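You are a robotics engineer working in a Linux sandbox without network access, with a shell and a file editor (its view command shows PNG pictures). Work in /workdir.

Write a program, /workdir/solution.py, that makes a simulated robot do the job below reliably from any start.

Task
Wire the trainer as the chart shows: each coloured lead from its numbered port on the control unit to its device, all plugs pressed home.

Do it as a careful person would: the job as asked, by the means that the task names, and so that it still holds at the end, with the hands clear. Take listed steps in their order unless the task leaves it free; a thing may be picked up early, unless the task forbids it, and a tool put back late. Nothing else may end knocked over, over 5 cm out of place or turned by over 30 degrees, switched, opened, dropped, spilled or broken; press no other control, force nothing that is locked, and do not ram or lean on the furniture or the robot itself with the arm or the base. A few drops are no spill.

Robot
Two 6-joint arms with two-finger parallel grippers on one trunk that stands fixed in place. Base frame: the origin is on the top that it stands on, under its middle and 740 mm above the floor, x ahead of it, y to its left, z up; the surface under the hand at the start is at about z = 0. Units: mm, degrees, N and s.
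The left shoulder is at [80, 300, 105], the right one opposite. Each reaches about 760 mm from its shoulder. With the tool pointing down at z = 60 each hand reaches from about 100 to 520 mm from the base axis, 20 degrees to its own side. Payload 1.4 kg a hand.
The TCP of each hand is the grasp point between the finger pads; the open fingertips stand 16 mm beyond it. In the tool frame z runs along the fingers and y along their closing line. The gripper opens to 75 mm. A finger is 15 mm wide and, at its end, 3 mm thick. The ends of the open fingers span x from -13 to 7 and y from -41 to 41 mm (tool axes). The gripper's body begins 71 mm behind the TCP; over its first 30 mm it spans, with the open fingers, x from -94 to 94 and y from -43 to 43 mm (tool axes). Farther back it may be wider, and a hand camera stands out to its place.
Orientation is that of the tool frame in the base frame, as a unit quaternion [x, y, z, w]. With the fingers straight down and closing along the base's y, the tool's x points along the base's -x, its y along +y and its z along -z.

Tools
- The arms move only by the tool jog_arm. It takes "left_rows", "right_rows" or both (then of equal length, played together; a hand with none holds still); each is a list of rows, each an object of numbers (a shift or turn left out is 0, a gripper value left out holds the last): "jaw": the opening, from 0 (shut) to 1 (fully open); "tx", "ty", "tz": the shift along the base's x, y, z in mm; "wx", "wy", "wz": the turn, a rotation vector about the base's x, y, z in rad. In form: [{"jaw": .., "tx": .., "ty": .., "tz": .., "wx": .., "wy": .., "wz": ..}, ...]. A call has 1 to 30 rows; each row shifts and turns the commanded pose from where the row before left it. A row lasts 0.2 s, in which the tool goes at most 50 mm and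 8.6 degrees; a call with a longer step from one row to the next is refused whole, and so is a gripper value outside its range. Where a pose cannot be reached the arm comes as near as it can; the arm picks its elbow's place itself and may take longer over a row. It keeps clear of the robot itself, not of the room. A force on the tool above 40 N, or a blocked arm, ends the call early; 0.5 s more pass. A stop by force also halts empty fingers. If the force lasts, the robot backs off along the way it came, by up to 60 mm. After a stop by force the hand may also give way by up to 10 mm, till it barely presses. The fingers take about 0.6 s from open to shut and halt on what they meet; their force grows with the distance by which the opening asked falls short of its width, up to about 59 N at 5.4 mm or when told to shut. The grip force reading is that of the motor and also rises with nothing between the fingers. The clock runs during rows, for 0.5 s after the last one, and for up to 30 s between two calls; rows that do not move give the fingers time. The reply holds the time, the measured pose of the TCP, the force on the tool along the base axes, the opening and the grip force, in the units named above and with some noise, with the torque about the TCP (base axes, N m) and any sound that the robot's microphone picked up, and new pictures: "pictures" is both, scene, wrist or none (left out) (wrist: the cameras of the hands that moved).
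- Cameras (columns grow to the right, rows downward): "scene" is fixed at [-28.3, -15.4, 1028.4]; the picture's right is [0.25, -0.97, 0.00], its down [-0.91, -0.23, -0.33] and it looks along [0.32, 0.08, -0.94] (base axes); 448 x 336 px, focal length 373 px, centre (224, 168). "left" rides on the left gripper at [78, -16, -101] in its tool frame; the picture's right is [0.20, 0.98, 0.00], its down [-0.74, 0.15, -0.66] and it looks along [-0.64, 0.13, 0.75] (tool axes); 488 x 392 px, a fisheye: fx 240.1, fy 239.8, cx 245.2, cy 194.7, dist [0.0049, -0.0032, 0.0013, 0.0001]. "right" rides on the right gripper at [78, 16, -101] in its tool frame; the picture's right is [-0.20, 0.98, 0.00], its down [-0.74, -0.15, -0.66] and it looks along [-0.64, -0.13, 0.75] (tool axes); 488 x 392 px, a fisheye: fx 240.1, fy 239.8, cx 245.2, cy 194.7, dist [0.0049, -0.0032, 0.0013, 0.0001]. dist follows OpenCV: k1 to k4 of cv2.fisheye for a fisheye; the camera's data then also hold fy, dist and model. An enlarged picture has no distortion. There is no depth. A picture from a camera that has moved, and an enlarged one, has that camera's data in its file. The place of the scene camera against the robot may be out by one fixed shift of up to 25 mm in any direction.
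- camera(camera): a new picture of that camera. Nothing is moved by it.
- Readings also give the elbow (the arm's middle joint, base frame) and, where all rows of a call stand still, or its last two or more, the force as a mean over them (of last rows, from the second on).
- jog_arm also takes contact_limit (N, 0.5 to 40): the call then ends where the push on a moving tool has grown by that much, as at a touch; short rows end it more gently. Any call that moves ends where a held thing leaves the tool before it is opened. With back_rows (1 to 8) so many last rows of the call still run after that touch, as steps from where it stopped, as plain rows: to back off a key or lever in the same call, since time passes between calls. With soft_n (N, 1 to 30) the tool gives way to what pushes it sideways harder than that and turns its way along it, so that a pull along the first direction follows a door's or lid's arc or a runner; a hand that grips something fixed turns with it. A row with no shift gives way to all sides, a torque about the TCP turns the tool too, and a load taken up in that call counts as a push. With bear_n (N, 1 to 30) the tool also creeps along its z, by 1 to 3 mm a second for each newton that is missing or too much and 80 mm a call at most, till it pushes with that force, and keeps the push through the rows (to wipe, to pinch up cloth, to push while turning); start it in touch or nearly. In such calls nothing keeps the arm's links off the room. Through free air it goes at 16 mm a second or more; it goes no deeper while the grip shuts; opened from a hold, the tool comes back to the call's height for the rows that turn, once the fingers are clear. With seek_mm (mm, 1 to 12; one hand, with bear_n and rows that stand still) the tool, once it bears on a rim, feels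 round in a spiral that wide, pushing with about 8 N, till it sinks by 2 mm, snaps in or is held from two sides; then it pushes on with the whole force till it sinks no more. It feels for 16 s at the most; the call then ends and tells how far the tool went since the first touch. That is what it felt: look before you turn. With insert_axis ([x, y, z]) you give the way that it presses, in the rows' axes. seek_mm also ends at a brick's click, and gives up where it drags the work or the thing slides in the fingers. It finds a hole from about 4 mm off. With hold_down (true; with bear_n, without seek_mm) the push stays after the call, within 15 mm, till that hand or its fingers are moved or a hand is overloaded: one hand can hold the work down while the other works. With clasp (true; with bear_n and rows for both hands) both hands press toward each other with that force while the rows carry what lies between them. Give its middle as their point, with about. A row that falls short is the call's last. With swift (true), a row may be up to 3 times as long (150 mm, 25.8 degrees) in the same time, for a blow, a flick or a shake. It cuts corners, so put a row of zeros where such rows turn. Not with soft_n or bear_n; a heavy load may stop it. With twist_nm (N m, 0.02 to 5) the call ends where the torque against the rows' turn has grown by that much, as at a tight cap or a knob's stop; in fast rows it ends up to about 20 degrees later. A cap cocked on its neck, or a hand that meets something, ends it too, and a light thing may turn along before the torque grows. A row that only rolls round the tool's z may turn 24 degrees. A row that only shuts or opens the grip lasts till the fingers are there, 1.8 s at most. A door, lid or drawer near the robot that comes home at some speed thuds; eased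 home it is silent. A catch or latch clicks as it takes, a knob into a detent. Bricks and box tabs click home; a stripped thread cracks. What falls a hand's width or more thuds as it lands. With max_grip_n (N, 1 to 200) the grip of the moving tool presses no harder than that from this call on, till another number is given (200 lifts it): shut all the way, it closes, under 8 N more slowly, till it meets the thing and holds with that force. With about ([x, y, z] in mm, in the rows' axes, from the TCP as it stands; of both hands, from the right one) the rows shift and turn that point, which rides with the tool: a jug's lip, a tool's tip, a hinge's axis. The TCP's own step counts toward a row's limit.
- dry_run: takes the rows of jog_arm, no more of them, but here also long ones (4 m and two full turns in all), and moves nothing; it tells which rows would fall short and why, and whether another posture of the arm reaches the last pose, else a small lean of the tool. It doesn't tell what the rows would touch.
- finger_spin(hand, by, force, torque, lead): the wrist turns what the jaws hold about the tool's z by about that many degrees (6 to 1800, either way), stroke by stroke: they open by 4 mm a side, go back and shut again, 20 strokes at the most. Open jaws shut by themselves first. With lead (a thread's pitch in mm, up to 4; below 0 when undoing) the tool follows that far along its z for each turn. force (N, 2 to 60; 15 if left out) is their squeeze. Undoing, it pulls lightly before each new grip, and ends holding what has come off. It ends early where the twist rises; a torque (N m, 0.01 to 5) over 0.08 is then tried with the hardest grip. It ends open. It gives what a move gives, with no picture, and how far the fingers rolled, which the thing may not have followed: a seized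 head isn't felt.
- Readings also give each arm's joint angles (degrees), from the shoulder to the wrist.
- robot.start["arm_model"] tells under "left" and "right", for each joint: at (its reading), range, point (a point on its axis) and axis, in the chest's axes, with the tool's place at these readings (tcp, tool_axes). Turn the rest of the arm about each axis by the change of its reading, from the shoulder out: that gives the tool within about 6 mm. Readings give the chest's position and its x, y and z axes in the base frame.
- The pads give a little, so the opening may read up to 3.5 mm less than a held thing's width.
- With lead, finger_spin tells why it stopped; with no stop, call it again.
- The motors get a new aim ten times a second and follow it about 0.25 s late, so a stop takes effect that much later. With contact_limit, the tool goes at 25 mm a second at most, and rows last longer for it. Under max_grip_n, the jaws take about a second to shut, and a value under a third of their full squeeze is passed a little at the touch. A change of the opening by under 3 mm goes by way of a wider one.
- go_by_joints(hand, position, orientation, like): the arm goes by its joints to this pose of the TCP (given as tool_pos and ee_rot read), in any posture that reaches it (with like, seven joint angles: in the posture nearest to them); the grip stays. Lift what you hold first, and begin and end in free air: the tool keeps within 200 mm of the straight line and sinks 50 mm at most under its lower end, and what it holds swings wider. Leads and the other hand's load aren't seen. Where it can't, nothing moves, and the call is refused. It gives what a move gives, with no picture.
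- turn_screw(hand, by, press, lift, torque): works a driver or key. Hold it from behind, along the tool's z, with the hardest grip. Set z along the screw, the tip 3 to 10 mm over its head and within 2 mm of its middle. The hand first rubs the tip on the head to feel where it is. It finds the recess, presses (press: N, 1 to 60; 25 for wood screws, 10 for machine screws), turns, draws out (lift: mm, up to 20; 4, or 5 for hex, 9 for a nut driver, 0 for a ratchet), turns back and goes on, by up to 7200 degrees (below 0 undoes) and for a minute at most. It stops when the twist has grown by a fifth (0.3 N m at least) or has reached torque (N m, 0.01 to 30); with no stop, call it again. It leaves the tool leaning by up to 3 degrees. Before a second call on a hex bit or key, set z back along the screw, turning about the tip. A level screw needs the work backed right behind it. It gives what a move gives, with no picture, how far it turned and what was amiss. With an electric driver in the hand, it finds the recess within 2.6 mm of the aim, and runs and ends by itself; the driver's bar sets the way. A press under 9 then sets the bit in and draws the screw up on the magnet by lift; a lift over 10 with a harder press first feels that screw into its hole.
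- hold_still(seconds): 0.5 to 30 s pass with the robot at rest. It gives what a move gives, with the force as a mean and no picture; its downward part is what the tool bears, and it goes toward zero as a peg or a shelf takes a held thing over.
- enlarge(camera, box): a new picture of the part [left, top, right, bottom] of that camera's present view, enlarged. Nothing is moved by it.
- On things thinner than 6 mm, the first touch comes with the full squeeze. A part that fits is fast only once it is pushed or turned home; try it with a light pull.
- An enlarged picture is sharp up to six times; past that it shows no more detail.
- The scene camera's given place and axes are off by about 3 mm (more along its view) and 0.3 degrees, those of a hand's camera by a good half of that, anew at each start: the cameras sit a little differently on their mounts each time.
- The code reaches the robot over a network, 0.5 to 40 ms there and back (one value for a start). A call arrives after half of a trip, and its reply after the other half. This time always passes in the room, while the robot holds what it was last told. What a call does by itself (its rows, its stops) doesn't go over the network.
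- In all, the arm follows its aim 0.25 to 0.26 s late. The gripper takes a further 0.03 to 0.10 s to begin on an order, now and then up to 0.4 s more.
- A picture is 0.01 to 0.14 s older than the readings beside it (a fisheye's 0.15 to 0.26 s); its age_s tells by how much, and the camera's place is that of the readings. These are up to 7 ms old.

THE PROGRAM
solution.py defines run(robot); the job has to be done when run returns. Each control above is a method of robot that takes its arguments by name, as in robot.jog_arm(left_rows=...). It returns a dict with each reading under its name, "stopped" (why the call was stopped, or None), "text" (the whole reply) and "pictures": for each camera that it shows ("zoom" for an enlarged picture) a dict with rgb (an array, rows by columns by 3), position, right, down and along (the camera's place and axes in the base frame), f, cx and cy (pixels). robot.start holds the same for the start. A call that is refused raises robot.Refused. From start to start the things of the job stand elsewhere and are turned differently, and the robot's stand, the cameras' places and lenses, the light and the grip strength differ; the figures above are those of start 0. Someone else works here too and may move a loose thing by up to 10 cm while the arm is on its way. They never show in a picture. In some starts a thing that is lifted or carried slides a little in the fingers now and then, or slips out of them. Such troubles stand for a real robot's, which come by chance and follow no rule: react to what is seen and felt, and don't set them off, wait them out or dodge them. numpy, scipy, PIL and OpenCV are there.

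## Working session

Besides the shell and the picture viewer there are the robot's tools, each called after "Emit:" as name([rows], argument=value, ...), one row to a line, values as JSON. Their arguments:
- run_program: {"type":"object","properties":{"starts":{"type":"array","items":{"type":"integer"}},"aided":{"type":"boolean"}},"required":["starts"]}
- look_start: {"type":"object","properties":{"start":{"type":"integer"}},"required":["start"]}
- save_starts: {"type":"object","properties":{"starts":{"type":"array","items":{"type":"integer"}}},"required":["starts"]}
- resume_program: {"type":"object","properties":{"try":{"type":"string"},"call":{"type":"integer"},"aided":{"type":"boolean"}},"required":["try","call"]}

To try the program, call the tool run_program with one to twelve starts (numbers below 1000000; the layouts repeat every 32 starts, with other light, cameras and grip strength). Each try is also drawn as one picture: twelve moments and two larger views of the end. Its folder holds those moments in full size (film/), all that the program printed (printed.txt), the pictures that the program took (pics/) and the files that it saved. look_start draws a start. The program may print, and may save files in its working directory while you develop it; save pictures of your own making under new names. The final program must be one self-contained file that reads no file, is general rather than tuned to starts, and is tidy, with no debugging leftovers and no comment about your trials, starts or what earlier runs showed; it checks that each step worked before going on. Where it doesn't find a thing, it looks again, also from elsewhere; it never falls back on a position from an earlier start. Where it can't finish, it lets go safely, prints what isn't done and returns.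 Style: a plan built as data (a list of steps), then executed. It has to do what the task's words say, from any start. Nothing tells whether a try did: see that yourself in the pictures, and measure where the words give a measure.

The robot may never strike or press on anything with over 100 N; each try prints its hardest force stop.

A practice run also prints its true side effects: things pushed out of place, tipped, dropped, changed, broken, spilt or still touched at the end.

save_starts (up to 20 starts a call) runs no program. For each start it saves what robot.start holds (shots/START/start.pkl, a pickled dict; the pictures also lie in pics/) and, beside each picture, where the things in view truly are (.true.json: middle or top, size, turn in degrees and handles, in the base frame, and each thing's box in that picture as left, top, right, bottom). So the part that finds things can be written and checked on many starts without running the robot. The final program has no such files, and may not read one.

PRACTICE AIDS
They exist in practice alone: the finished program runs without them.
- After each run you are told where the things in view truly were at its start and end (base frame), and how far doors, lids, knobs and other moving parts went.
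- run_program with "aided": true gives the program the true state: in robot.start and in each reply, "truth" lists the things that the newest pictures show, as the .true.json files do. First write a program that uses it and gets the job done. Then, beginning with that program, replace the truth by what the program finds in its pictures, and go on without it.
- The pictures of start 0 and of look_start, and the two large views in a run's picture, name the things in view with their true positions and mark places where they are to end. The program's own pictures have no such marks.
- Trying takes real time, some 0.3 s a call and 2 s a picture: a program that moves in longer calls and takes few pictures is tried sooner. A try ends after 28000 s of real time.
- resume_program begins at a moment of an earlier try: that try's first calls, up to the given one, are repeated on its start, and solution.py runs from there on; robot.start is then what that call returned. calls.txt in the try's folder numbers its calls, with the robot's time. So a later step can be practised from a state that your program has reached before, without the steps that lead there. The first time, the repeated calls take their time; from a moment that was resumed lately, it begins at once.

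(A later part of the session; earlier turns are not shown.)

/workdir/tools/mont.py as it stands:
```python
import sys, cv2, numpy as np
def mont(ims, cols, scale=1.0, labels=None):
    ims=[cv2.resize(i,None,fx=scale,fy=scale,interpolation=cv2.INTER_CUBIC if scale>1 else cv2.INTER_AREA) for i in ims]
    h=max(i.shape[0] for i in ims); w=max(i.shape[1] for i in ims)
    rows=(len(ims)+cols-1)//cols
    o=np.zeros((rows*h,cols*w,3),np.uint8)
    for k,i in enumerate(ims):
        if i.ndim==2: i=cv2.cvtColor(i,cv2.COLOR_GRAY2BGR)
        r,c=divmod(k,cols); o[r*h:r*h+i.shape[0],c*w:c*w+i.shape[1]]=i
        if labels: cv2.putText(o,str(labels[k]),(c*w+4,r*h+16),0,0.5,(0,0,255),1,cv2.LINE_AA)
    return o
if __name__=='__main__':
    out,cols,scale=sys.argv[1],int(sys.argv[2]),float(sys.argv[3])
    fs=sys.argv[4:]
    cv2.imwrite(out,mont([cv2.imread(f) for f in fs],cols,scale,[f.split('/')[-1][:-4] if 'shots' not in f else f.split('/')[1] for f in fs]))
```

View /workdir/view/a.png

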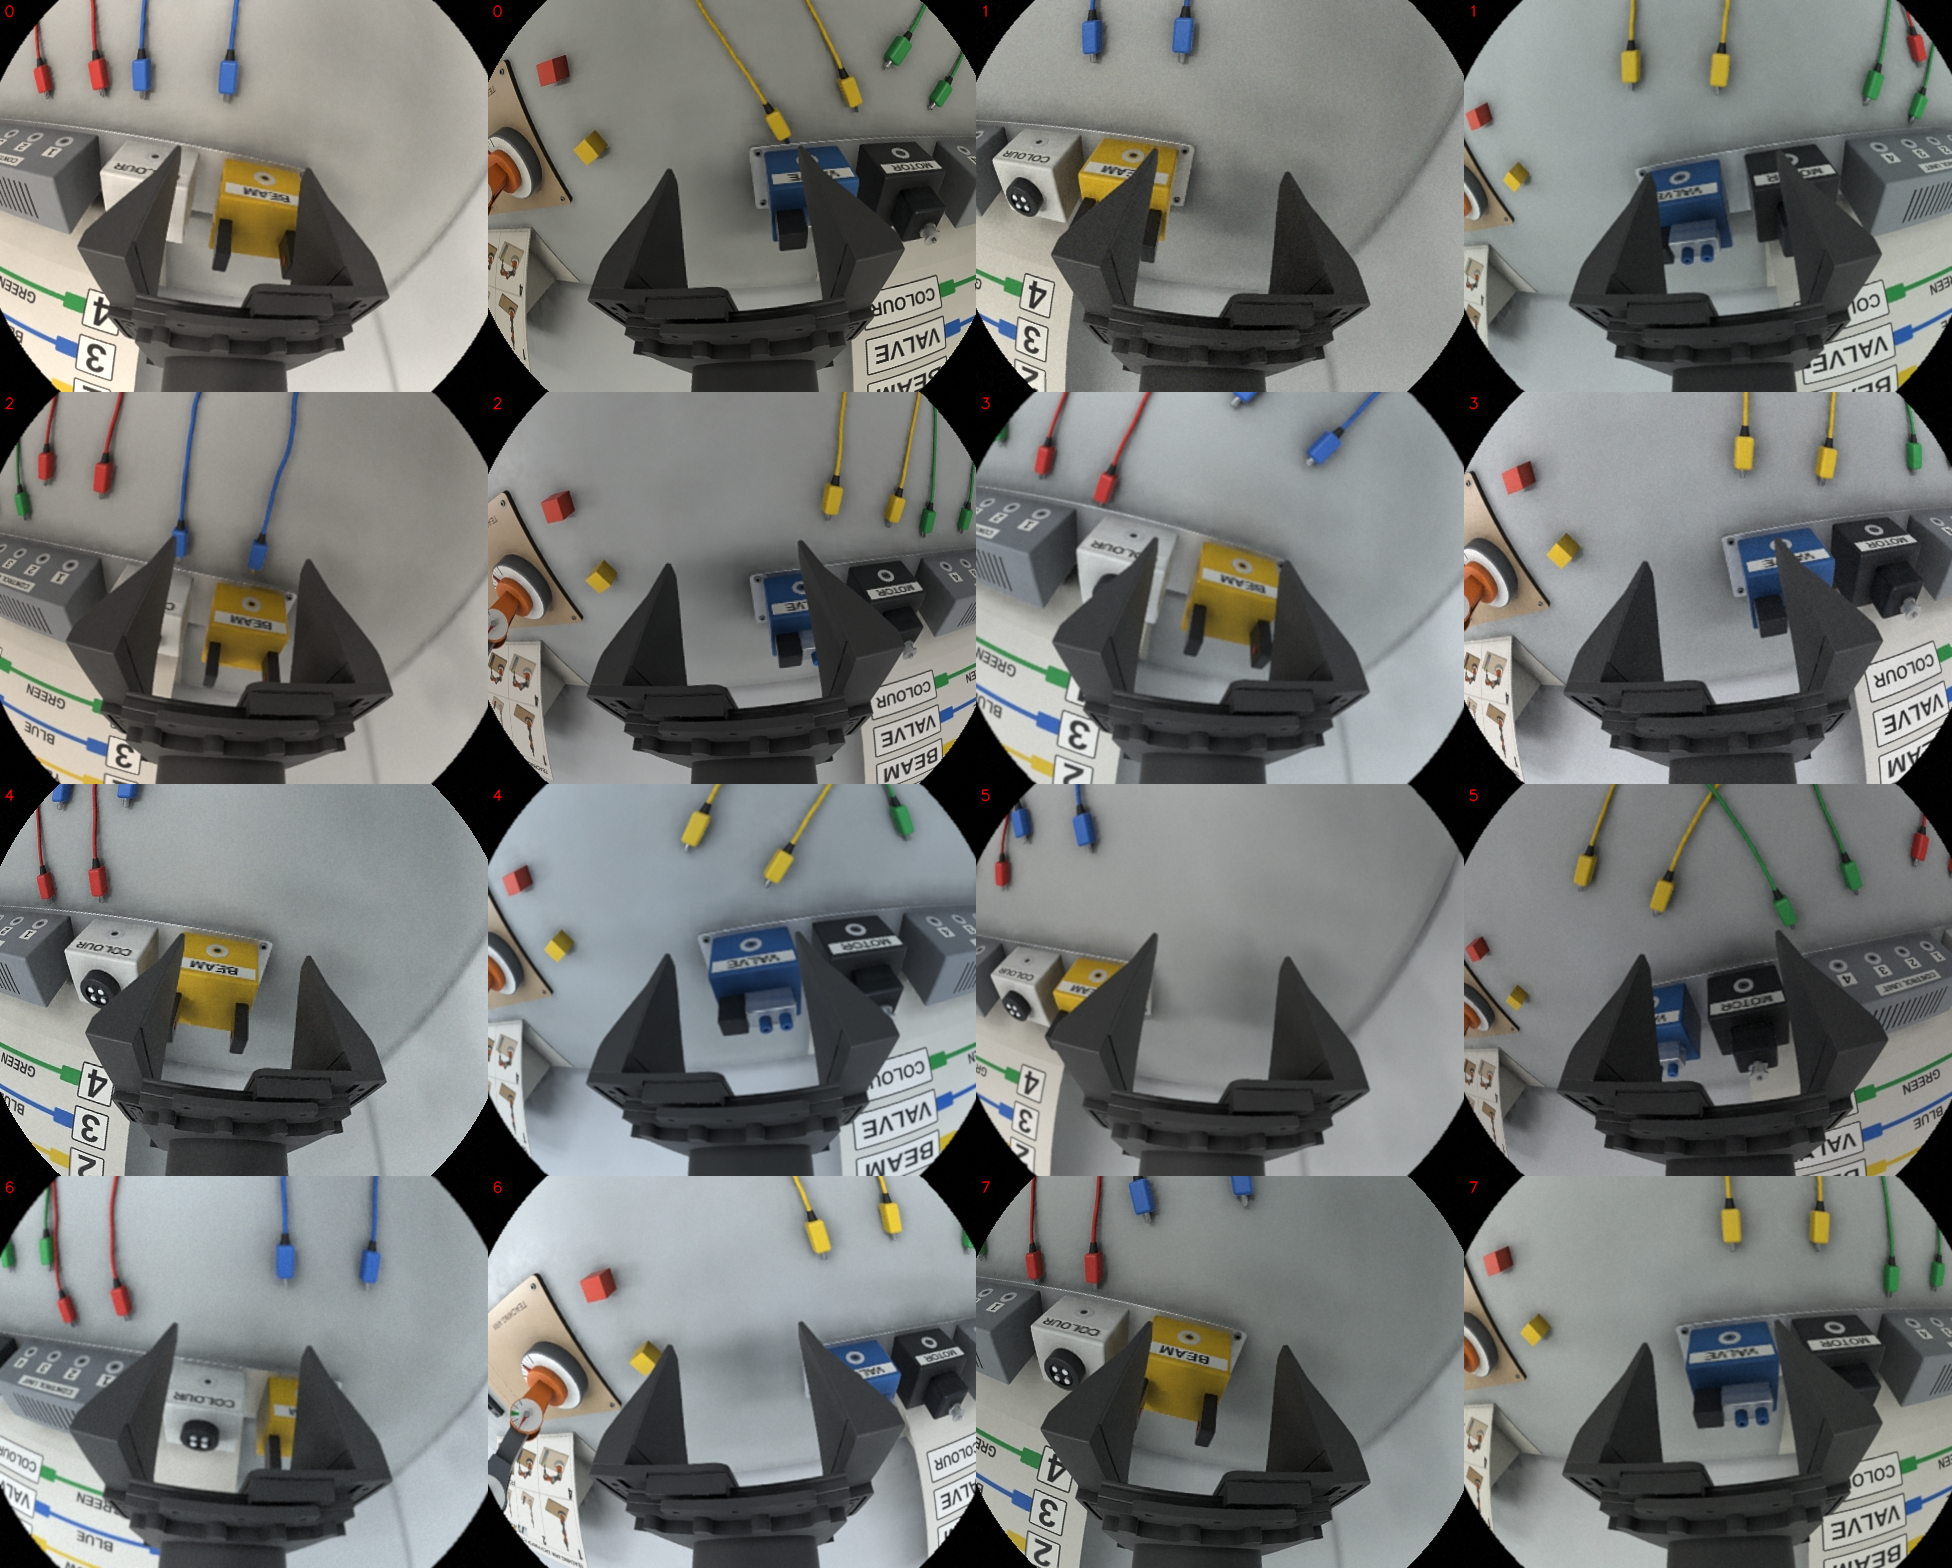

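```bash
cd /workdir; cat > solution.py <<'EOF'
import numpy as np, pickle, time, os, sys, inspect
def show(r):
    for k,v in r.items():
        if k=='pictures':
            for c,p in v.items(): print('  pic',c,{a:(b if a!='rgb' else b.shape) for a,b in p.items()})
        elif k not in('arm_model',): print('  ',k,repr(v)[:1500])
def run(robot):
    print(os.getcwd(), sys.version, dir(robot))
    log=[]
    def call(name,**kw):
        t=time.time()
        try: r=getattr(robot,name)(**kw)
        except robot.Refused as e:
            print(name,'REFUSED',e); return None
        print('==',name,str(kw)[:200],'%.1fs'%(time.time()-t)); log.append((name,kw,r)); return r
    show(robot.start)
    r=call('enlarge',camera='scene',box=[205,80,290,144]); show(r)
    r=call('enlarge',camera='scene',box=[285,95,365,155])
    r=call('enlarge',camera='scene',box=[140,70,220,130])
    r=call('enlarge',camera='left',box=[190,40,270,110]); show(r)
    r=call('enlarge',camera='left',box=[210,140,310,220])
    r=call('enlarge',camera='left',box=[0,0,488,392]); show(r)
    a=np.radians(30)
    rows=[dict(tx=-10,ty=-25,tz=0,wy=-a/6) for _ in range(6)]
    rr=[dict(tx=-10,ty=25,tz=0,wy=-a/6) for _ in range(6)]
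    r=call('dry_run',left_rows=rows,right_rows=rr); show(r)
    r=call('jog_arm',left_rows=rows,right_rows=rr,pictures='both'); show(r)
    r=call('camera',camera='left'); show(r)
    r=call('hold_still',seconds=1); show(r)
    pickle.dump(log,open('log.pkl','wb'))
EOF
```

```text
(no output)
```

Emit:
run_program(starts=[0], aided=true)

```text
start 0: the program ran to its end; ended at 3 s after 10 calls; force stops 0; side effects: none; picture: runs/004_start0/film.png
truly, at the start (base frame, mm): red patch lead middle [268.0, 76.0, 5.0]; red plug middle [379.0, 145.0, 8.0], turned -76.0 degrees; red plug middle [385.0, 65.0, 8.0], turned -76.0 degrees; yellow patch lead middle [293.0, -268.0, 3.0]; yellow plug middle [386.0, -184.0, 8.0], turned -67.0 degrees; yellow plug middle [417.0, -258.0, 8.0], turned -66.0 degrees; blue patch lead middle [253.0, 217.0, 3.0]; blue plug middle [365.0, 271.0, 8.0], turned -83.0 degrees; blue plug middle [376.0, 192.0, 8.0], turned -83.0 degrees; green patch lead middle [265.0, -31.0, 4.0]; green plug middle [384.0, -62.0, 8.0], turned -123.0 degrees; green plug middle [343.0, -131.0, 8.0], turned -126.0 degrees; yellow block middle [405.0, -465.0, 13.0], turned -69.0 degrees; red block middle [305.0, -475.0, 13.0], turned -99.0 degrees; upper arm link middle [392.0, -627.0, 162.0], turned to 0.0 degrees (shut 0.0, open 90.0); arm turret middle [392.0, -627.0, 61.0], turned to -0.0 degrees (shut -30.0, open 90.0)
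truly, at the end (base frame, mm): red patch lead middle [268.0, 76.0, 5.0]; red plug middle [379.0, 145.0, 8.0], turned -76.0 degrees; red plug middle [385.0, 65.0, 8.0], turned -76.0 degrees; yellow patch lead middle [293.0, -268.0, 3.0]; yellow plug middle [386.0, -184.0, 8.0], turned -67.0 degrees; yellow plug middle [417.0, -258.0, 8.0], turned -66.0 degrees; blue patch lead middle [253.0, 217.0, 3.0]; blue plug middle [365.0, 271.0, 8.0], turned -83.0 degrees; blue plug middle [376.0, 192.0, 8.0], turned -83.0 degrees; green patch lead middle [265.0, -31.0, 4.0]; green plug middle [384.0, -62.0, 8.0], turned -123.0 degrees; green plug middle [343.0, -131.0, 8.0], turned -126.0 degrees; wiring chart middle [635.0, 16.0, 188.0], turned -91.0 degrees; yellow block middle [405.0, -465.0, 13.0], turned -69.0 degrees; red block middle [305.0, -475.0, 13.0], turned -99.0 degrees
truly, parts that move: upper arm link turns from 0 (shut) to 90 (open) degrees: 0 at the start, 0 to 0 on the way, 0 at the end; arm turret turns from -30 (shut) to 90 (open) degrees: -0 at the start, -0 to -0 on the way, -0 at the end
9, 0.0, 110.4, 49.3, 103.7, 29.2]\nright_elbow: [62.0, -298.9, 368.1]\nchest position: [-0.1, -0.0, 105.2]\nchest axes: [[1.0, 0.0, 0.0], [0.0, 1.0, 0.0], [0.0, 0.0, 1.0]]'
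   time_s 3.4
   left_tool_pos [336.9, 144.7, 112.8]
   left_ee_rot [0.005, 0.97, -0.006, 0.244]
   left_wrist_force [1.4, -0.8, -0.2]
   left_mean force [1.26, -0.76, 0.49]
   left_moment [-0.04, 0.05, -0.04]
   left_grip_width 75.1
   left_gripper_force 0.0
   left_joint angles [32.9, -4.3, 0.0, 112.9, 46.8, 104.2, 29.2]
   left_elbow [60.0, 300.2, 368.0]
   right_tool_pos [337.1, -143.9, 121.6]
   right_ee_rot [-0.005, 0.971, 0.007, 0.239]
   right_wrist_force [1.4, 1.1, 1.2]
   right_mean force [1.2, 0.68, 0.71]
   right_moment [-0.02, 0.07, 0.01]
   right_grip_width 75.1
   right_gripper_force 0.0
   right_joint angles [32.8, -3.9, 0.0, 110.4, 49.3, 103.7, 29.2]
   right_elbow [62.0, -298.9, 368.1]
   chest position [-0.1, -0.0, 105.2]
   chest axes [[1.0, 0.0, 0.0], [0.0, 1.0, 0.0], [0.0, 0.0, 1.0]]
   truth [{'name': 'red patch lead', 'centre': [268.0, 76.0, 5.0], 'corners': [[201.0, 87.0, 5.0], [210.0, 29.0, 8.0], [363.0, 60.0, 8.0], [357.0, 139.0, 8.0]], 'top_z': 9.0}, {'name': 'red plug', 'centre': [379.0, 145.0, 8.0], 'size': [15.0, 15.0, 50.0], 'yaw': -76.0, 'tilt': 90, 'foot_top_z': [0.0, 15.0]}, {'name': 'red plug', 'centre': [385.0, 65.0, 8.0], 'size': [15.0, 15.0, 50.0], 'yaw': -76.0, 'tilt': 90, 'foot_top_z': [0.0, 15.0]}, {'name': 'yellow patch lead', 'centre': [293.0, -268.0, 3.0], 'corners': [[225.0, -267.0, 2.0], [239.0, -322.0, 2.0], [396.0, -267.0, 8.0], [366.0, -193.0, 8.0]], 'top_z': 8.0}, {'name': 'yellow plug', 'centre': [386.0, -184.0, 8.0], 'size': [15.0, 15.0, 50.0], 'yaw': -67.0, 'tilt': 90, 'foot_top_z': [0.0, 15.0]}, {'name': 'yellow plug', 'centre': [417.0, -258.0, 8.0], 'size': [15.0, 15.0, 50.0], 'yaw': -66.0, 'tilt': 90, 'foot_top_z': [0.0, 15.0]}, {'name': 'blue patch lead', 'centre': [253.0, 217.0, 3.0], 'corners': [[181.0, 235.0, 2.0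], [184.0, 183.0, 2.0], [353.0, 189.0, 8.0], [343.0, 268.0, 8.0]], 'top_z': 8.0}, {'name': 'blue plug', 'centre': [365.0, 271.0, 8.0], 'size': [15.0, 15.0, 50.0], 'yaw': -83.0, 'tilt': 90, 'foot_top_z': [0.0, 15.0]}, {'name': 'blue plug', 'centre': [376.0, 192.0, 8.0], 'size': [15.0, 15.0, 50.0], 'yaw': -83.0, 'tilt': 90, 'foot_top_z': [0.0, 15.0]}, {'name': 'green patch lead', 'centre': [265.0, -31.0, 4.0], 'corners': [[194.0, -7.0, 2.0], [324.0, -117.0, 8.0], [365.0, -50.0, 8.0], [221.0, 29.0, 5.0]], 'top_z': 8.0},
```

```bash
cd /workdir; ls -R runs/004_start0; cat runs/004_start0/calls.txt | cut -c1-200; grep -v "truth" runs/004_start0/printed.txt | cut -c1-700 | head -120
```

```text
runs/004_start0:
calls.txt
film
film.png
log.pkl
pics
printed.txt
solution.py

runs/004_start0/film:
00_0s.png
01_0s.png
02_0s.png
03_2s.png
04_2s.png
05_2s.png
06_2s.png
07_2s.png
08_2s.png
09_3s.png
10_3s.png
11_3s.png

runs/004_start0/pics:
000_left.json
000_left.png
000_right.json
000_right.png
000_scene.json
000_scene.png
001_zoom.json
001_zoom.png
002_zoom.json
002_zoom.png
003_zoom.json
003_zoom.png
004_zoom.json
004_zoom.png
005_zoom.json
005_zoom.png
006_zoom.json
006_zoom.png
008_left.json
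008_left.png
008_right.json
008_right.png
008_scene.json
008_scene.png
009_left.json
009_left.png
1 0.0 s enlarge
2 0.1 s enlarge
3 0.1 s enlarge
4 0.1 s enlarge
5 0.1 s enlarge
6 0.1 s enlarge
7 0.2 s dry_run
8 1.9 s jog_arm
9 1.9 s camera
10 3.4 s hold_still
/workdir/runs/004_start0 3.13.15 (main, Aug  5 2026, 12:25:43) [GCC 15.3.0] ['Refused', '__class__', '__delattr__', '__dict__', '__dir__', '__doc__', '__eq__', '__firstlineno__', '__format__', '__ge__', '__getattr__', '__getattribute__', '__getstate__', '__gt__', '__hash__', '__init__', '__init_subclass__', '__le__', '__lt__', '__module__', '__ne__', '__new__', '__reduce__', '__reduce_ex__', '__repr__', '__setattr__', '__sizeof__', '__static_attributes__', '__str__', '__subclasshook__', '__weakref__', '_answer', '_n', 'start']
   stopped None
   text 'time_s: 0.0\nleft_tool_pos: [398.6, 294.3, 114.2]\nleft_ee_rot: [-0.003, 1.0, -0.005, -0.005]\nleft_wrist_force: [0.0, 0.2, -0.2]\nleft_moment: [-0.02, -0.02, 0.02]\nleft_grip_width: 75.1\nleft_gripper_force: 0.0\nleft_joint angles: [0.5, 25.3, 0.0, 76.1, 79.1, 89.4, 0.9]\nleft_elbow: [193.0, 299.1, 344.1]\nright_tool_pos: [397.7, -295.0, 122.6]\nright_ee_rot: [0.004, 1.0, 0.005, -0.01]\nright_wrist_force: [0.1, 1.0, -0.4]\nright_moment: [0.03, -0.02, 0.01]\nright_grip_width: 75.1\nright_gripper_force: 0.0\nright_joint angles: [0.4, 25.8, 0.0, 73.6, 81.7, 89.4, 0.9]\nright_elbow: [194.9, -299.0, 343.0]\nchest position: [-0.1, -0.0, 105.2]\nchest axes: [[1.0, 0.0, 0.0], [0.0, 1.0, 0.
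   time_s 0.0
   left_tool_pos [398.6, 294.3, 114.2]
   left_ee_rot [-0.003, 1.0, -0.005, -0.005]
   left_wrist_force [0.0, 0.2, -0.2]
   left_moment [-0.02, -0.02, 0.02]
   left_grip_width 75.1
   left_gripper_force 0.0
   left_joint angles [0.5, 25.3, 0.0, 76.1, 79.1, 89.4, 0.9]
   left_elbow [193.0, 299.1, 344.1]
   right_tool_pos [397.7, -295.0, 122.6]
   right_ee_rot [0.004, 1.0, 0.005, -0.01]
   right_wrist_force [0.1, 1.0, -0.4]
   right_moment [0.03, -0.02, 0.01]
   right_grip_width 75.1
   right_gripper_force 0.0
   right_joint angles [0.4, 25.8, 0.0, 73.6, 81.7, 89.4, 0.9]
   right_elbow [194.9, -299.0, 343.0]
   chest position [-0.1, -0.0, 105.2]
   chest axes [[1.0, 0.0, 0.0], [0.0, 1.0, 0.0], [0.0, 0.0, 1.0]]
  pic scene {'position': array([ -28.3,  -15.4, 1028.4]), 'right': array([ 0.2471, -0.969 ,  0.    ]), 'down': array([-0.9134, -0.2329, -0.3339]), 'along': array([ 0.3235,  0.0825, -0.9426]), 'f': 372.9, 'cx': 224.0, 'cy': 168.0, 'age_s': 0.065, 'rgb': (336, 448, 3)}
  pic right {'position': array([ 321.9, -279.5,  224.2]), 'right': array([0.2114, 0.9774, 0.0062]), 'down': array([ 0.7499, -0.1663,  0.6403]), 'along': array([ 0.6269, -0.1307, -0.7681]), 'f': 240.1, 'cx': 245.2, 'cy': 194.7, 'fy': 239.8, 'dist': array([ 0.0049, -0.0032,  0.0013,  0.0001]), 'model': 'fisheye', 'age_s': 0.162, 'rgb': (392, 488, 3)}
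  pic left {'position': array([323.5, 278.6, 216.5]), 'right': array([-0.2082,  0.9781, -0.0082]), 'down': array([0.7437, 0.1637, 0.6482]), 'along': array([ 0.6353,  0.1289, -0.7615]), 'f': 240.1, 'cx': 245.2, 'cy': 194.7, 'fy': 239.8, 'dist': array([ 0.0049, -0.0032,  0.0013,  0.0001]), 'model': 'fisheye', 'age_s': 0.213, 'rgb': (392, 488, 3)}
== enlarge {'camera': 'scene', 'box': [205, 80, 290, 144]} 0.4s
   stopped None
   text '5.25 times; it has an f, cx and cy of its own'
   5.25 times; it has an f, cx and cy of its own ''
  pic zoom {'position': array([ -28.3,  -15.4, 1028.4]), 'right': array([ 0.2471, -0.969 ,  0.    ]), 'down': array([-0.9134, -0.2329, -0.3339]), 'along': array([ 0.3235,  0.0825, -0.9426]), 'f': 1957.7, 'cx': 100.6, 'cy': 462.0, 'age_s': 0.105, 'rgb': (336, 448, 3)}
== enlarge {'camera': 'scene', 'box': [285, 95, 365, 155]} 0.3s
== enlarge {'camera': 'scene', 'box': [140, 70, 220, 130]} 0.3s
== enlarge {'camera': 'left', 'box': [190, 40, 270, 110]} 0.6s
   stopped None
   text '5.09 times; it has an f, cx and cy of its own'
   5.09 times; it has an f, cx and cy of its own ''
  pic zoom {'position': array([323.5, 278.4, 216.5]), 'right': array([-0.2076,  0.9782, -0.0085]), 'down': array([0.7437, 0.1634, 0.6483]), 'along': array([ 0.6355,  0.1283, -0.7614]), 'f': 1222.7, 'cx': 337.2, 'cy': 938.7, 'age_s': 0.213, 'rgb': (488, 488, 3)}
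== enlarge {'camera': 'left', 'box': [210, 140, 310, 220]} 0.6s
== enlarge {'camera': 'left', 'box': [0, 0, 488, 392]} 0.5s
   stopped None
   text '0.47 times; it has an f, cx and cy of its own'
   0.47 times; it has an f, cx and cy of its own ''
  pic zoom {'position': array([323.5, 278.3, 216.5]), 'right': array([-0.2076,  0.9782, -0.0085]), 'down': array([0.7437, 0.1634, 0.6483]), 'along': array([ 0.6355,  0.1283, -0.7614]), 'f': 113.8, 'cx': 243.8, 'cy': 243.8, 'age_s': 0.186, 'rgb': (488, 488, 3)}
== dry_run {'left_rows': [{'tx': -10, 'ty': -25, 'tz': 0, 'wy': np.float64(-0.08726646259971647)}, {'tx': -10, 'ty': -25, 'tz': 0, 'wy': np.float64(-0.08726646259971647)}, {'tx': -10, 'ty': -25, 'tz': 0, 'wy': n 0.1s
   stopped None
   text 'every row is in reach'
   every row is in reach ''
== jog_arm {'left_rows': [{'tx': -10, 'ty': -25, 'tz': 0, 'wy': np.float64(-0.08726646259971647)}, {'tx': -10, 'ty': -25, 'tz': 0, 'wy': np.float64(-0.08726646259971647)}, {'tx': -10, 'ty': -25, 'tz': 0, 'wy': n 1.9s
   stopped None
   text "time_s: 1.9\nleft_tool_pos: [332.2, 145.2, 111.3]\nleft_ee_rot: [0.016, 0.972, -0.008, 0.233]\nleft_wrist_force: [0.4, -1.0, 0.2]\nleft_moment: [0.03, -0.01, -0.03]\nleft_grip_width: 75.1\nleft_gripper_force: 0.1\nleft_joint angles: [32.8, -4.3, 0.0, 112.8, 47.8, 103.0, 28.1]\nleft_elbow: [60.0, 300.2, 368.0]\nright_tool_pos: [332.9, -143.9, 120.1]\nright_ee_rot: [-0.015, 0.973, 0.009, 0.228]\nright_wrist_force: [1.7, 0.8, 1.2]\nright_moment: [-0.05, 0.02, 0.01]\nright_grip_width: 75.1\nright_gripper_force: 0.0\nright_joint angles: [32.7, -3.9, 0.0, 110.3, 50.1, 102.6, 28.2]\nright_elbow: [62.0, -298.9, 368.1]\nleft joints allow a turn about the tool's z of: [160.0, -90.0]\nright jo
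   time_s 1.9
   left_tool_pos [332.2, 145.2, 111.3]
   left_ee_rot [0.016, 0.972, -0.008, 0.233]
   left_wrist_force [0.4, -1.0, 0.2]
   left_moment [0.03, -0.01, -0.03]
   left_grip_width 75.1
   left_gripper_force 0.1
   left_joint angles [32.8, -4.3, 0.0, 112.8, 47.8, 103.0, 28.1]
   left_elbow [60.0, 300.2, 368.0]
   right_tool_pos [332.9, -143.9, 120.1]
   right_ee_rot [-0.015, 0.973, 0.009, 0.228]
   right_wrist_force [1.7, 0.8, 1.2]
   right_moment [-0.05, 0.02, 0.01]
   right_grip_width 75.1
   right_gripper_force 0.0
   right_joint angles [32.7, -3.9, 0.0, 110.3, 50.1, 102.6, 28.2]
   right_elbow [62.0, -298.9, 368.1]
   left joints allow a turn about the tool's z of [160.0, -90.0]
   right joints allow a turn about the tool's z of [90.0, -160.0]
   chest position [-0.1, -0.0, 105.2]
   chest axes [[1.0, 0.0, 0.0], [0.0, 1.0, 0.0], [0.0, 0.0, 1.0]]
  pic scene {'position': array([ -28.3,  -15.4, 1028.4]), 'right': array([ 0.2471, -0.969 ,  0.    ]), 'down': array([-0.9134, -0.2329, -0.3339]), 'along': array([ 0.3235,  0.0825, -0.9426]), 'f': 372.9, 'cx': 224.0, 'cy': 168.0, 'age_s': 0.072, 'rgb': (336, 448, 3)}
  pic right {'position': array([ 218. , -132.7,  175.4]), 'right': array([0.1492, 0.9836, 0.1019]), 'down': array([ 0.3738, -0.1515,  0.915 ]), 'along': array([ 0.9155, -0.0984, -0.3902]), 'f': 240.1, 'cx': 245.2, 'cy': 194.7, 'fy': 239.8, 'dist': array([ 0.0049, -0.0032,  0.0013,  0.0001]), 'model': 'fisheye', 'age_s': 0.17, 'rgb': (392, 488, 3)}
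  pic left {'position': array([218.5, 133.5, 166.9]), 'right': array([-0.1457,  0.9843, -0.0991]), 'down': array([0.367 , 0.1468, 0.9185]), 'along': array([ 0.9187,  0.0975, -0.3827]), 'f': 240.1, 'cx': 245.2, 'cy': 194.7, 'fy': 239.8, 'dist': array([ 0.0049, -0.0032,  0.0013,  0.0001]), 'model': 'fisheye', 'age_s': 0.187, 'rgb': (392, 488, 3)}
== camera {'camera': 'left'} 0.6s
   stopped None
   text 'taken'
   taken ''
  pic left {'position': array([219.1, 132.5, 166.6]), 'right': array([-0.1502,  0.9835, -0.1005]), 'down': array([0.3612, 0.1492, 0.9205]), 'along': array([ 0.9203,  0.1021, -0.3776]), 'f': 240.1, 'cx': 245.2, 'cy': 194.7, 'fy': 239.8, 'dist': array([ 0.0049, -0.0032,  0.0013,  0.0001]), 'model': 'fisheye', 'age_s': 0.193, 'rgb': (392, 488, 3)}
== hold_still {'seconds': 1} 0.5s
   stopped None
   text 'time_s: 3.4\nleft_tool_pos: [336.9, 144.7, 112.8]\nleft_ee_rot: [0.005, 0.97, -0.006, 0.244]\nleft_wrist_force: [1.4, -0.8, -0.2]\nleft_mean force: [1.26, -0.76, 0.49]\nleft_moment: [-0.04, 0.05, -0.04]\nleft_grip_width: 75.1\nleft_gripper_force: 0.0\nleft_joint angles: [32.9, -4.3, 0.0, 112.9, 46.8, 104.2, 29.2]\nleft_elbow: [60.0, 300.2, 368.0]\nright_tool_pos: [337.1, -143.9, 121.6]\nright_ee_rot: [-0.005, 0.971, 0.007, 0.239]\nright_wrist_force: [1.4, 1.1, 1.2]\nright_mean force: [1.2, 0.68, 0.71]\nright_moment: [-0.02, 0.07, 0.01]\nright_grip_width: 75.1\nright_gripper_force: 0.0\nright_joint angles: [32.8, -3.9, 0.0, 110.4, 49.3, 103.7, 29.2]\nright_elbow: [62.0, -298.9, 368.1
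   time_s 3.4
   left_tool_pos [336.9, 144.7, 112.8]
   left_ee_rot [0.005, 0.97, -0.006, 0.244]
   left_wrist_force [1.4, -0.8, -0.2]
   left_mean force [1.26, -0.76, 0.49]
   left_moment [-0.04, 0.05, -0.04]
   left_grip_width 75.1
   left_gripper_force 0.0
   left_joint angles [32.9, -4.3, 0.0, 112.9, 46.8, 104.2, 29.2]
   left_elbow [60.0, 300.2, 368.0]
   right_tool_pos [337.1, -143.9, 121.6]
   right_ee_rot [-0.005, 0.971, 0.007, 0.239]
   right_wrist_force [1.4, 1.1, 1.2]
   right_mean force [1.2, 0.68, 0.71]
   right_moment [-0.02, 0.07, 0.01]
   right_grip_width 75.1
   right_gripper_force 0.0
   right_joint angles [32.8, -3.9, 0.0, 110.4, 49.3, 103.7, 29.2]
   right_elbow [62.0, -298.9, 368.1]
   chest position [-0.1, -0.0, 105.2]
   chest axes [[1.0, 0.0, 0.0], [0.0, 1.0, 0.0], [0.0, 0.0, 1.0]]
```

```bash
cd /workdir; python3 tools/mont.py view/a.png 3 1.3 runs/004_start0/pics/00[1-6]_zoom.png runs/004_start0/pics/008_*.png
```

```text
(no output)
```

View /workdir/view/a.png

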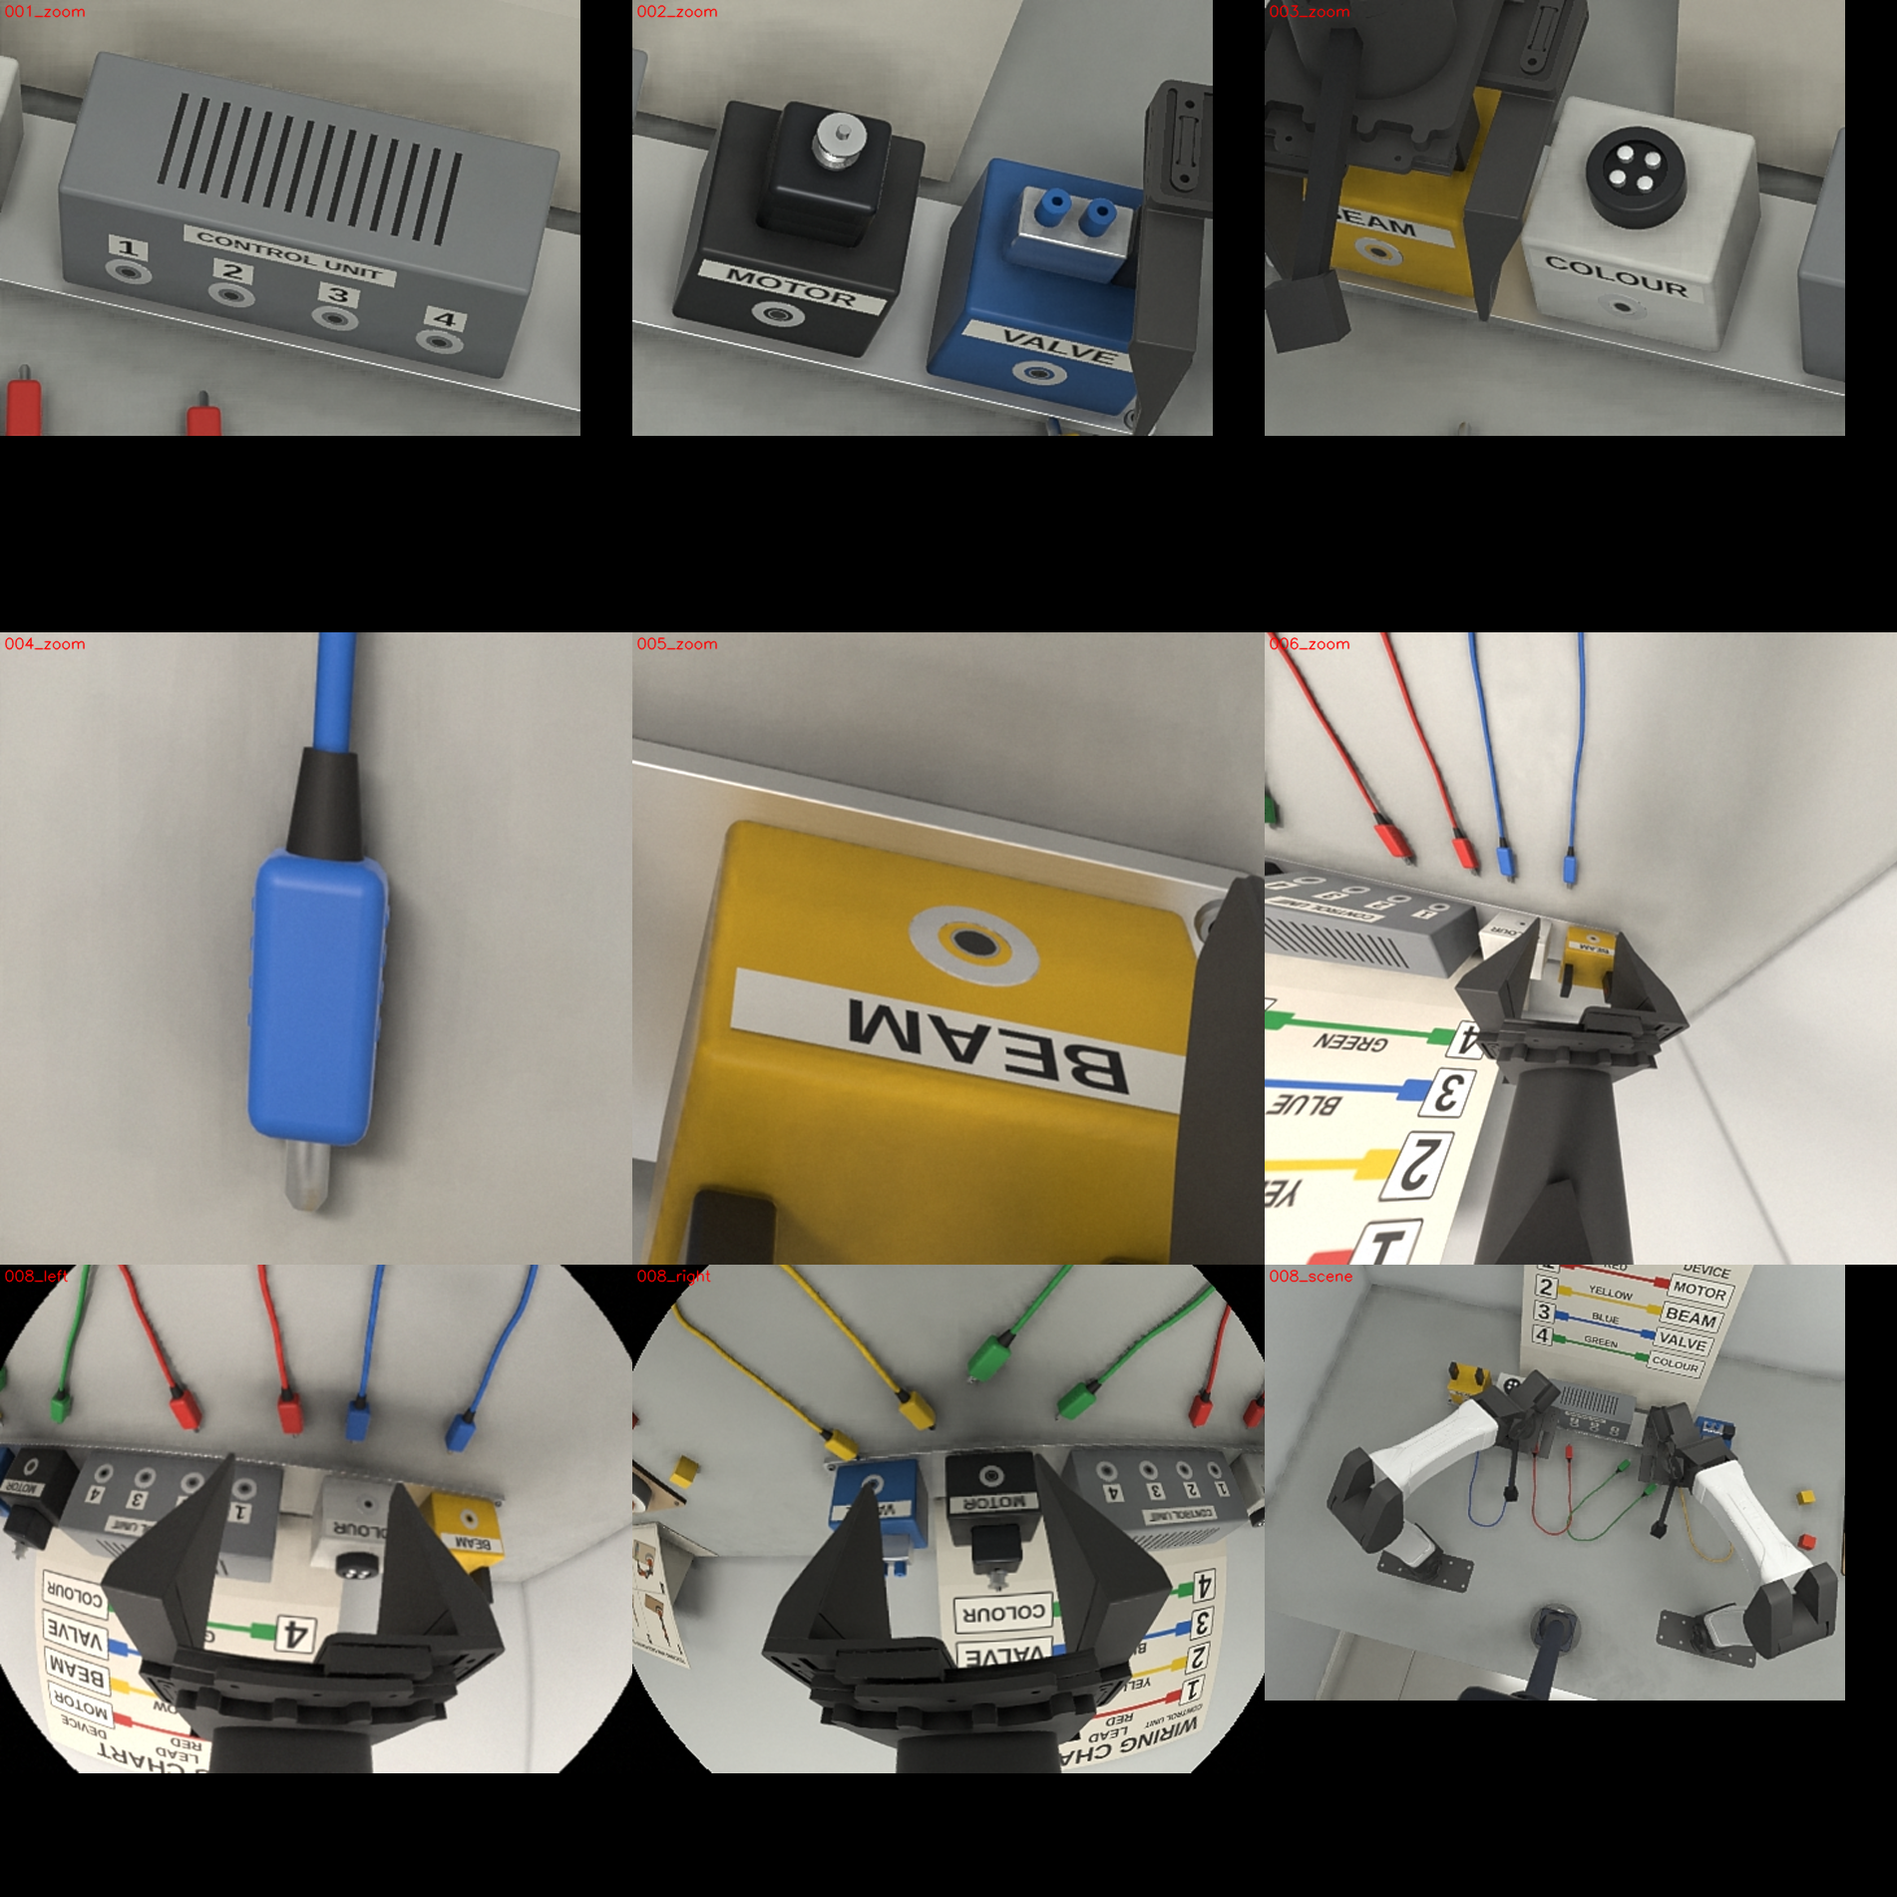

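```bash
cd /workdir; cat > tools/dev.py <<'EOF'
import numpy as np, pickle, time, os, sys, cv2
from scipy.spatial.transform import Rotation as Rot
DOWN=np.diag([-1.,1,-1])
def tool_rot(yaw,tilt):
    return Rot.from_euler('z',yaw,degrees=True).as_matrix()@Rot.from_euler('y',-tilt,degrees=True).as_matrix()@DOWN
class Dev:
    def __init__(s,robot):
        s.r=robot; s.log=[('start',{},robot.start)]; s.last=robot.start
        s.cmd={h:s.pose(h) for h in('left','right')}
    def pose(s,h):
        return np.array(s.last[h+'_tool_pos'],float),Rot.from_quat(s.last[h+'_ee_rot']).as_matrix()
    def call(s,name,tag=None,**kw):
        try: r=getattr(s.r,name)(**kw)
        except s.r.Refused as e:
            print(name,'REFUSED',e); return None
        s.log.append((tag or name,kw,r))
        if 'left_tool_pos' in r or 'right_tool_pos' in r: s.last={**s.last,**r}
        if r.get('stopped'): print('STOPPED',r['stopped'])
        return r
    def rows(s,h,p,R,n=None,step=25,jaw=None):
        p0,R0=s.cmd[h]; d=np.array(p,float)-p0; w=Rot.from_matrix(R@R0.T).as_rotvec()
        if n is None: n=int(max(1,np.ceil(np.linalg.norm(d)/step),np.ceil(np.degrees(np.linalg.norm(w))/6)))
        row=dict(zip(['tx','ty','tz','wx','wy','wz'],map(float,np.r_[d,w]/n)))
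        if jaw is not None: row['jaw']=jaw
        s.cmd[h]=(np.array(p,float),R)
        return [dict(row) for _ in range(n)]
    def move(s,h,p,R,wait=3,jaw=None,step=25,**kw):
        return s.call('jog_arm',**{h+'_rows':s.rows(h,p,R,jaw=jaw,step=step)+[{'tx':0.}]*wait},**kw)
    def both(s,pl,Rl,pr,Rr,n=10,wait=5,**kw):
        return s.call('jog_arm',left_rows=s.rows('left',pl,Rl,n)+[{'tx':0.}]*wait,right_rows=s.rows('right',pr,Rr,n)+[{'tx':0.}]*wait,**kw)
    def err(s,h):
        p,R=s.pose(h); p0,R0=s.cmd[h]
        return np.round(p-p0,1),np.round(np.degrees(Rot.from_matrix(R@R0.T).as_rotvec()),1)
    def save(s): pickle.dump(s.log,open('log.pkl','wb'))
EOF
cat > solution.py <<'EOF'
import sys; sys.path.insert(0,'/workdir/tools')
from dev import *
def run(robot):
    d=Dev(robot)
    R=tool_rot(0,45)
    d.both([330,330,130],tool_rot(0,30),[330,-330,130],tool_rot(0,30),pictures='scene')
    for box in ([140,70,220,130],[205,80,290,144],[285,95,365,155],[150,115,230,175],[220,125,310,190],[290,130,370,190]):
        d.call('enlarge',tag='scenezoom',camera='scene',box=box)
    for h,ys in (('left',[230,140,50]),('right',[-230,-140,-50])):
        for y in ys:
            d.move(h,[380,y,105],R,wait=10,pictures='wrist'); print(h,y,d.err(h))
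            d.call('enlarge',tag='wide',camera=h,box=[60,0,430,250])
            for box in ([90,90,210,210],[185,90,305,210],[280,90,400,210]):
                d.call('enlarge',tag='zoom',camera=h,box=box)
        d.move(h,[330,330*np.sign(ys[0]),130],tool_rot(0,30))
    h='left'; R=tool_rot(0,30); p=np.array([400,100,60.])
    d.move(h,p,R,wait=0,pictures='wrist'); print('arrive',d.err(h))
    for k in range(4):
        d.call('hold_still',seconds=.5); print(' wait',d.err(h))
    for ax in range(3):
        for st in (1,1,1,1,-1,-1,-1,-1,3,-3):
            p=p.copy(); p[ax]+=st
            r=d.move(h,p,R,wait=3,pictures='wrist'); print(ax,st,r['left_tool_pos'],d.err(h),r['left_wrist_force'])
    d.save()
EOF
```

```text
(no output)
```

Emit:
run_program(starts=[0], aided=true)

```text
start 0: the program ran to its end; ended at 78 s after 74 calls; force stops 0; side effects: none; picture: runs/005_start0/film.png
truly, at the start (base frame, mm): red patch lead middle [268.0, 76.0, 5.0]; red plug middle [379.0, 145.0, 8.0], turned -76.0 degrees; red plug middle [385.0, 65.0, 8.0], turned -76.0 degrees; yellow patch lead middle [293.0, -268.0, 3.0]; yellow plug middle [386.0, -184.0, 8.0], turned -67.0 degrees; yellow plug middle [417.0, -258.0, 8.0], turned -66.0 degrees; blue patch lead middle [253.0, 217.0, 3.0]; blue plug middle [365.0, 271.0, 8.0], turned -83.0 degrees; blue plug middle [376.0, 192.0, 8.0], turned -83.0 degrees; green patch lead middle [265.0, -31.0, 4.0]; green plug middle [384.0, -62.0, 8.0], turned -123.0 degrees; green plug middle [343.0, -131.0, 8.0], turned -126.0 degrees; yellow block middle [405.0, -465.0, 13.0], turned -69.0 degrees; red block middle [305.0, -475.0, 13.0], turned -99.0 degrees; upper arm link middle [392.0, -627.0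, 162.0], turned to 0.0 degrees (shut 0.0, open 90.0); arm turret middle [392.0, -627.0, 61.0], turned to -0.0 degrees (shut -30.0, open 90.0)
truly, at the end (base frame, mm): red patch lead middle [268.0, 76.0, 5.0]; red plug middle [379.0, 145.0, 8.0], turned -76.0 degrees; red plug middle [385.0, 65.0, 8.0], turned -76.0 degrees; yellow patch lead middle [293.0, -268.0, 3.0]; yellow plug middle [386.0, -184.0, 8.0], turned -67.0 degrees; yellow plug middle [417.0, -258.0, 8.0], turned -66.0 degrees; blue patch lead middle [253.0, 217.0, 3.0]; blue plug middle [365.0, 271.0, 8.0], turned -83.0 degrees; blue plug middle [376.0, 192.0, 8.0], turned -83.0 degrees; green patch lead middle [265.0, -31.0, 4.0]; green plug middle [384.0, -62.0, 8.0], turned -123.0 degrees; green plug middle [343.0, -131.0, 8.0], turned -126.0 degrees; red block middle [305.0, -475.0, 13.0], turned -99.0 degrees; yellow block middle [405.0, -465.0, 13.0], turned -69.0 degrees; wiring chart middle [635.0, 16.0, 188.0], turned -91.0 degrees; upper arm link middle [392.0, -627.0, 162.0], turned to 0.0 degrees (shut 0.0, open 90.0)
truly, parts that move: upper arm link turns from 0 (shut) to 90 (open) degrees: 0 at the start, 0 to 0 on the way, 0 at the end; arm turret turns from -30 (shut) to 90 (open) degrees: -0 at the start, -0 to -0 on the way, -0 at the end
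 0.4]), array([ 0.1,  0.7, -0.7])) [-1.1, 1.2, -0.5]
0 -1 [396.6, 102.3, 60.3] (array([-5.4,  2.3,  0.3]), array([ 0.1,  0.7, -0.7])) [-1.5, 1.2, -0.6]
0 -1 [396.4, 101.7, 60.5] (array([-4.6,  1.7,  0.5]), array([ 0.1,  0.7, -0.7])) [-0.5, 0.1, -0.2]
0 -1 [396.3, 101.4, 60.5] (array([-3.7,  1.4,  0.5]), array([ 0.1,  0.7, -0.7])) [-0.1, 0.1, 0.5]
0 3 [396.9, 102.2, 60.4] (array([-6.1,  2.2,  0.4]), array([ 0.1,  0.7, -0.7])) [-1.9, 1.1, -0.7]
0 -3 [396.5, 101.5, 60.7] (array([-3.5,  1.5,  0.7]), array([ 0.1,  0.7, -0.8])) [-0.7, -0.3, 0.9]
1 1 [396.6, 101.5, 60.7] (array([-3.4,  0.5,  0.7]), array([ 0.1,  0.7, -0.8])) [-1.3, 0.3, -0.2]
1 1 [396.9, 102.2, 60.8] (array([-3.1,  0.2,  0.8]), array([ 0.1,  0.7, -0.7])) [0.8, -0.5, 0.2]
1 1 [397.3, 102.4, 60.7] (array([-2.7, -0.6,  0.7]), array([ 0.1,  0.6, -0.6])) [0.6, 0.4, 0.0]
1 1 [397.8, 103.1, 60.8] (array([-2.2, -0.9,  0.8]), array([ 0. ,  0.6, -0.5])) [0.2, 0.4, 0.5]
1 -1 [397.7, 102.8, 60.8] (array([-2.3, -0.2,  0.8]), array([ 0. ,  0.6, -0.6])) [-0.4, 0.0, -0.3]
1 -1 [397.5, 102.1, 60.6] (array([-2.5,  0.1,  0.6]), array([ 0. ,  0.6, -0.6])) [-0.1, -0.4, -0.3]
1 -1 [397.3, 101.6, 60.6] (array([-2.7,  0.6,  0.6]), array([-0. ,  0.6, -0.7])) [0.8, 0.6, 0.3]
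1 -1 [396.9, 100.9, 60.6] (array([-3.1,  0.9,  0.6]), array([-0. ,  0.6, -0.7])) [-0.9, -0.4, -0.1]
1 3 [397.5, 102.3, 60.8] (array([-2.5, -0.7,  0.8]), array([ 0. ,  0.6, -0.6])) [0.4, 0.1, 0.7]
1 -3 [397.0, 101.0, 60.4] (array([-3. ,  1. ,  0.4]), array([-0. ,  0.6, -0.7])) [0.1, 0.6, -0.9]
2 1 [396.9, 100.8, 60.5] (array([-3.1,  0.8, -0.5]), array([-0. ,  0.6, -0.8])) [-0.8, 0.2, 0.8]
2 1 [396.9, 100.7, 60.6] (array([-3.1,  0.7, -1.4]), array([-0. ,  0.5, -0.8])) [-0.4, 0.7, 0.2]
2 1 [397.0, 100.8, 60.7] (array([-3. ,  0.8, -2.3]), array([-0. ,  0.5, -0.7])) [-0.2, 0.7, 0.0]
2 1 [397.1, 100.8, 60.9] (array([-2.9,  0.8, -3.1]), array([-0. ,  0.5, -0.7])) [-0.6, 0.1, 0.1]
2 -1 [397.2, 100.7, 60.9] (array([-2.8,  0.7, -2.1]), array([-0. ,  0.5, -0.7])) [-0.7, 0.7, -0.9]
2 -1 [397.3, 100.7, 60.9] (array([-2.7,  0.7, -1.1]), array([-0. ,  0.5, -0.7])) [-0.8, 0.4, -0.1]
2 -1 [397.3, 100.5, 60.9] (array([-2.7,  0.5, -0.1]), array([-0. ,  0.5, -0.7])) [-0.2, 0.4, -0.1]
2 -1 [397.5, 100.9, 60.8] (array([-2.5,  0.9,  0.8]), array([-0. ,  0.5, -0.7])) [-0.8, 0.2, 0.7]
2 3 [397.5, 101.1, 61.5] (array([-2.5,  1.1, -1.5]), array([-0. ,  0.5, -0.7])) [0.0, 0.5, 0.0]
2 -3 [397.3, 100.7, 61.3] (array([-2.7,  0.7,  1.3]), array([-0. ,  0.5, -0.7])) [0.5, 0.7, -0.5]
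```

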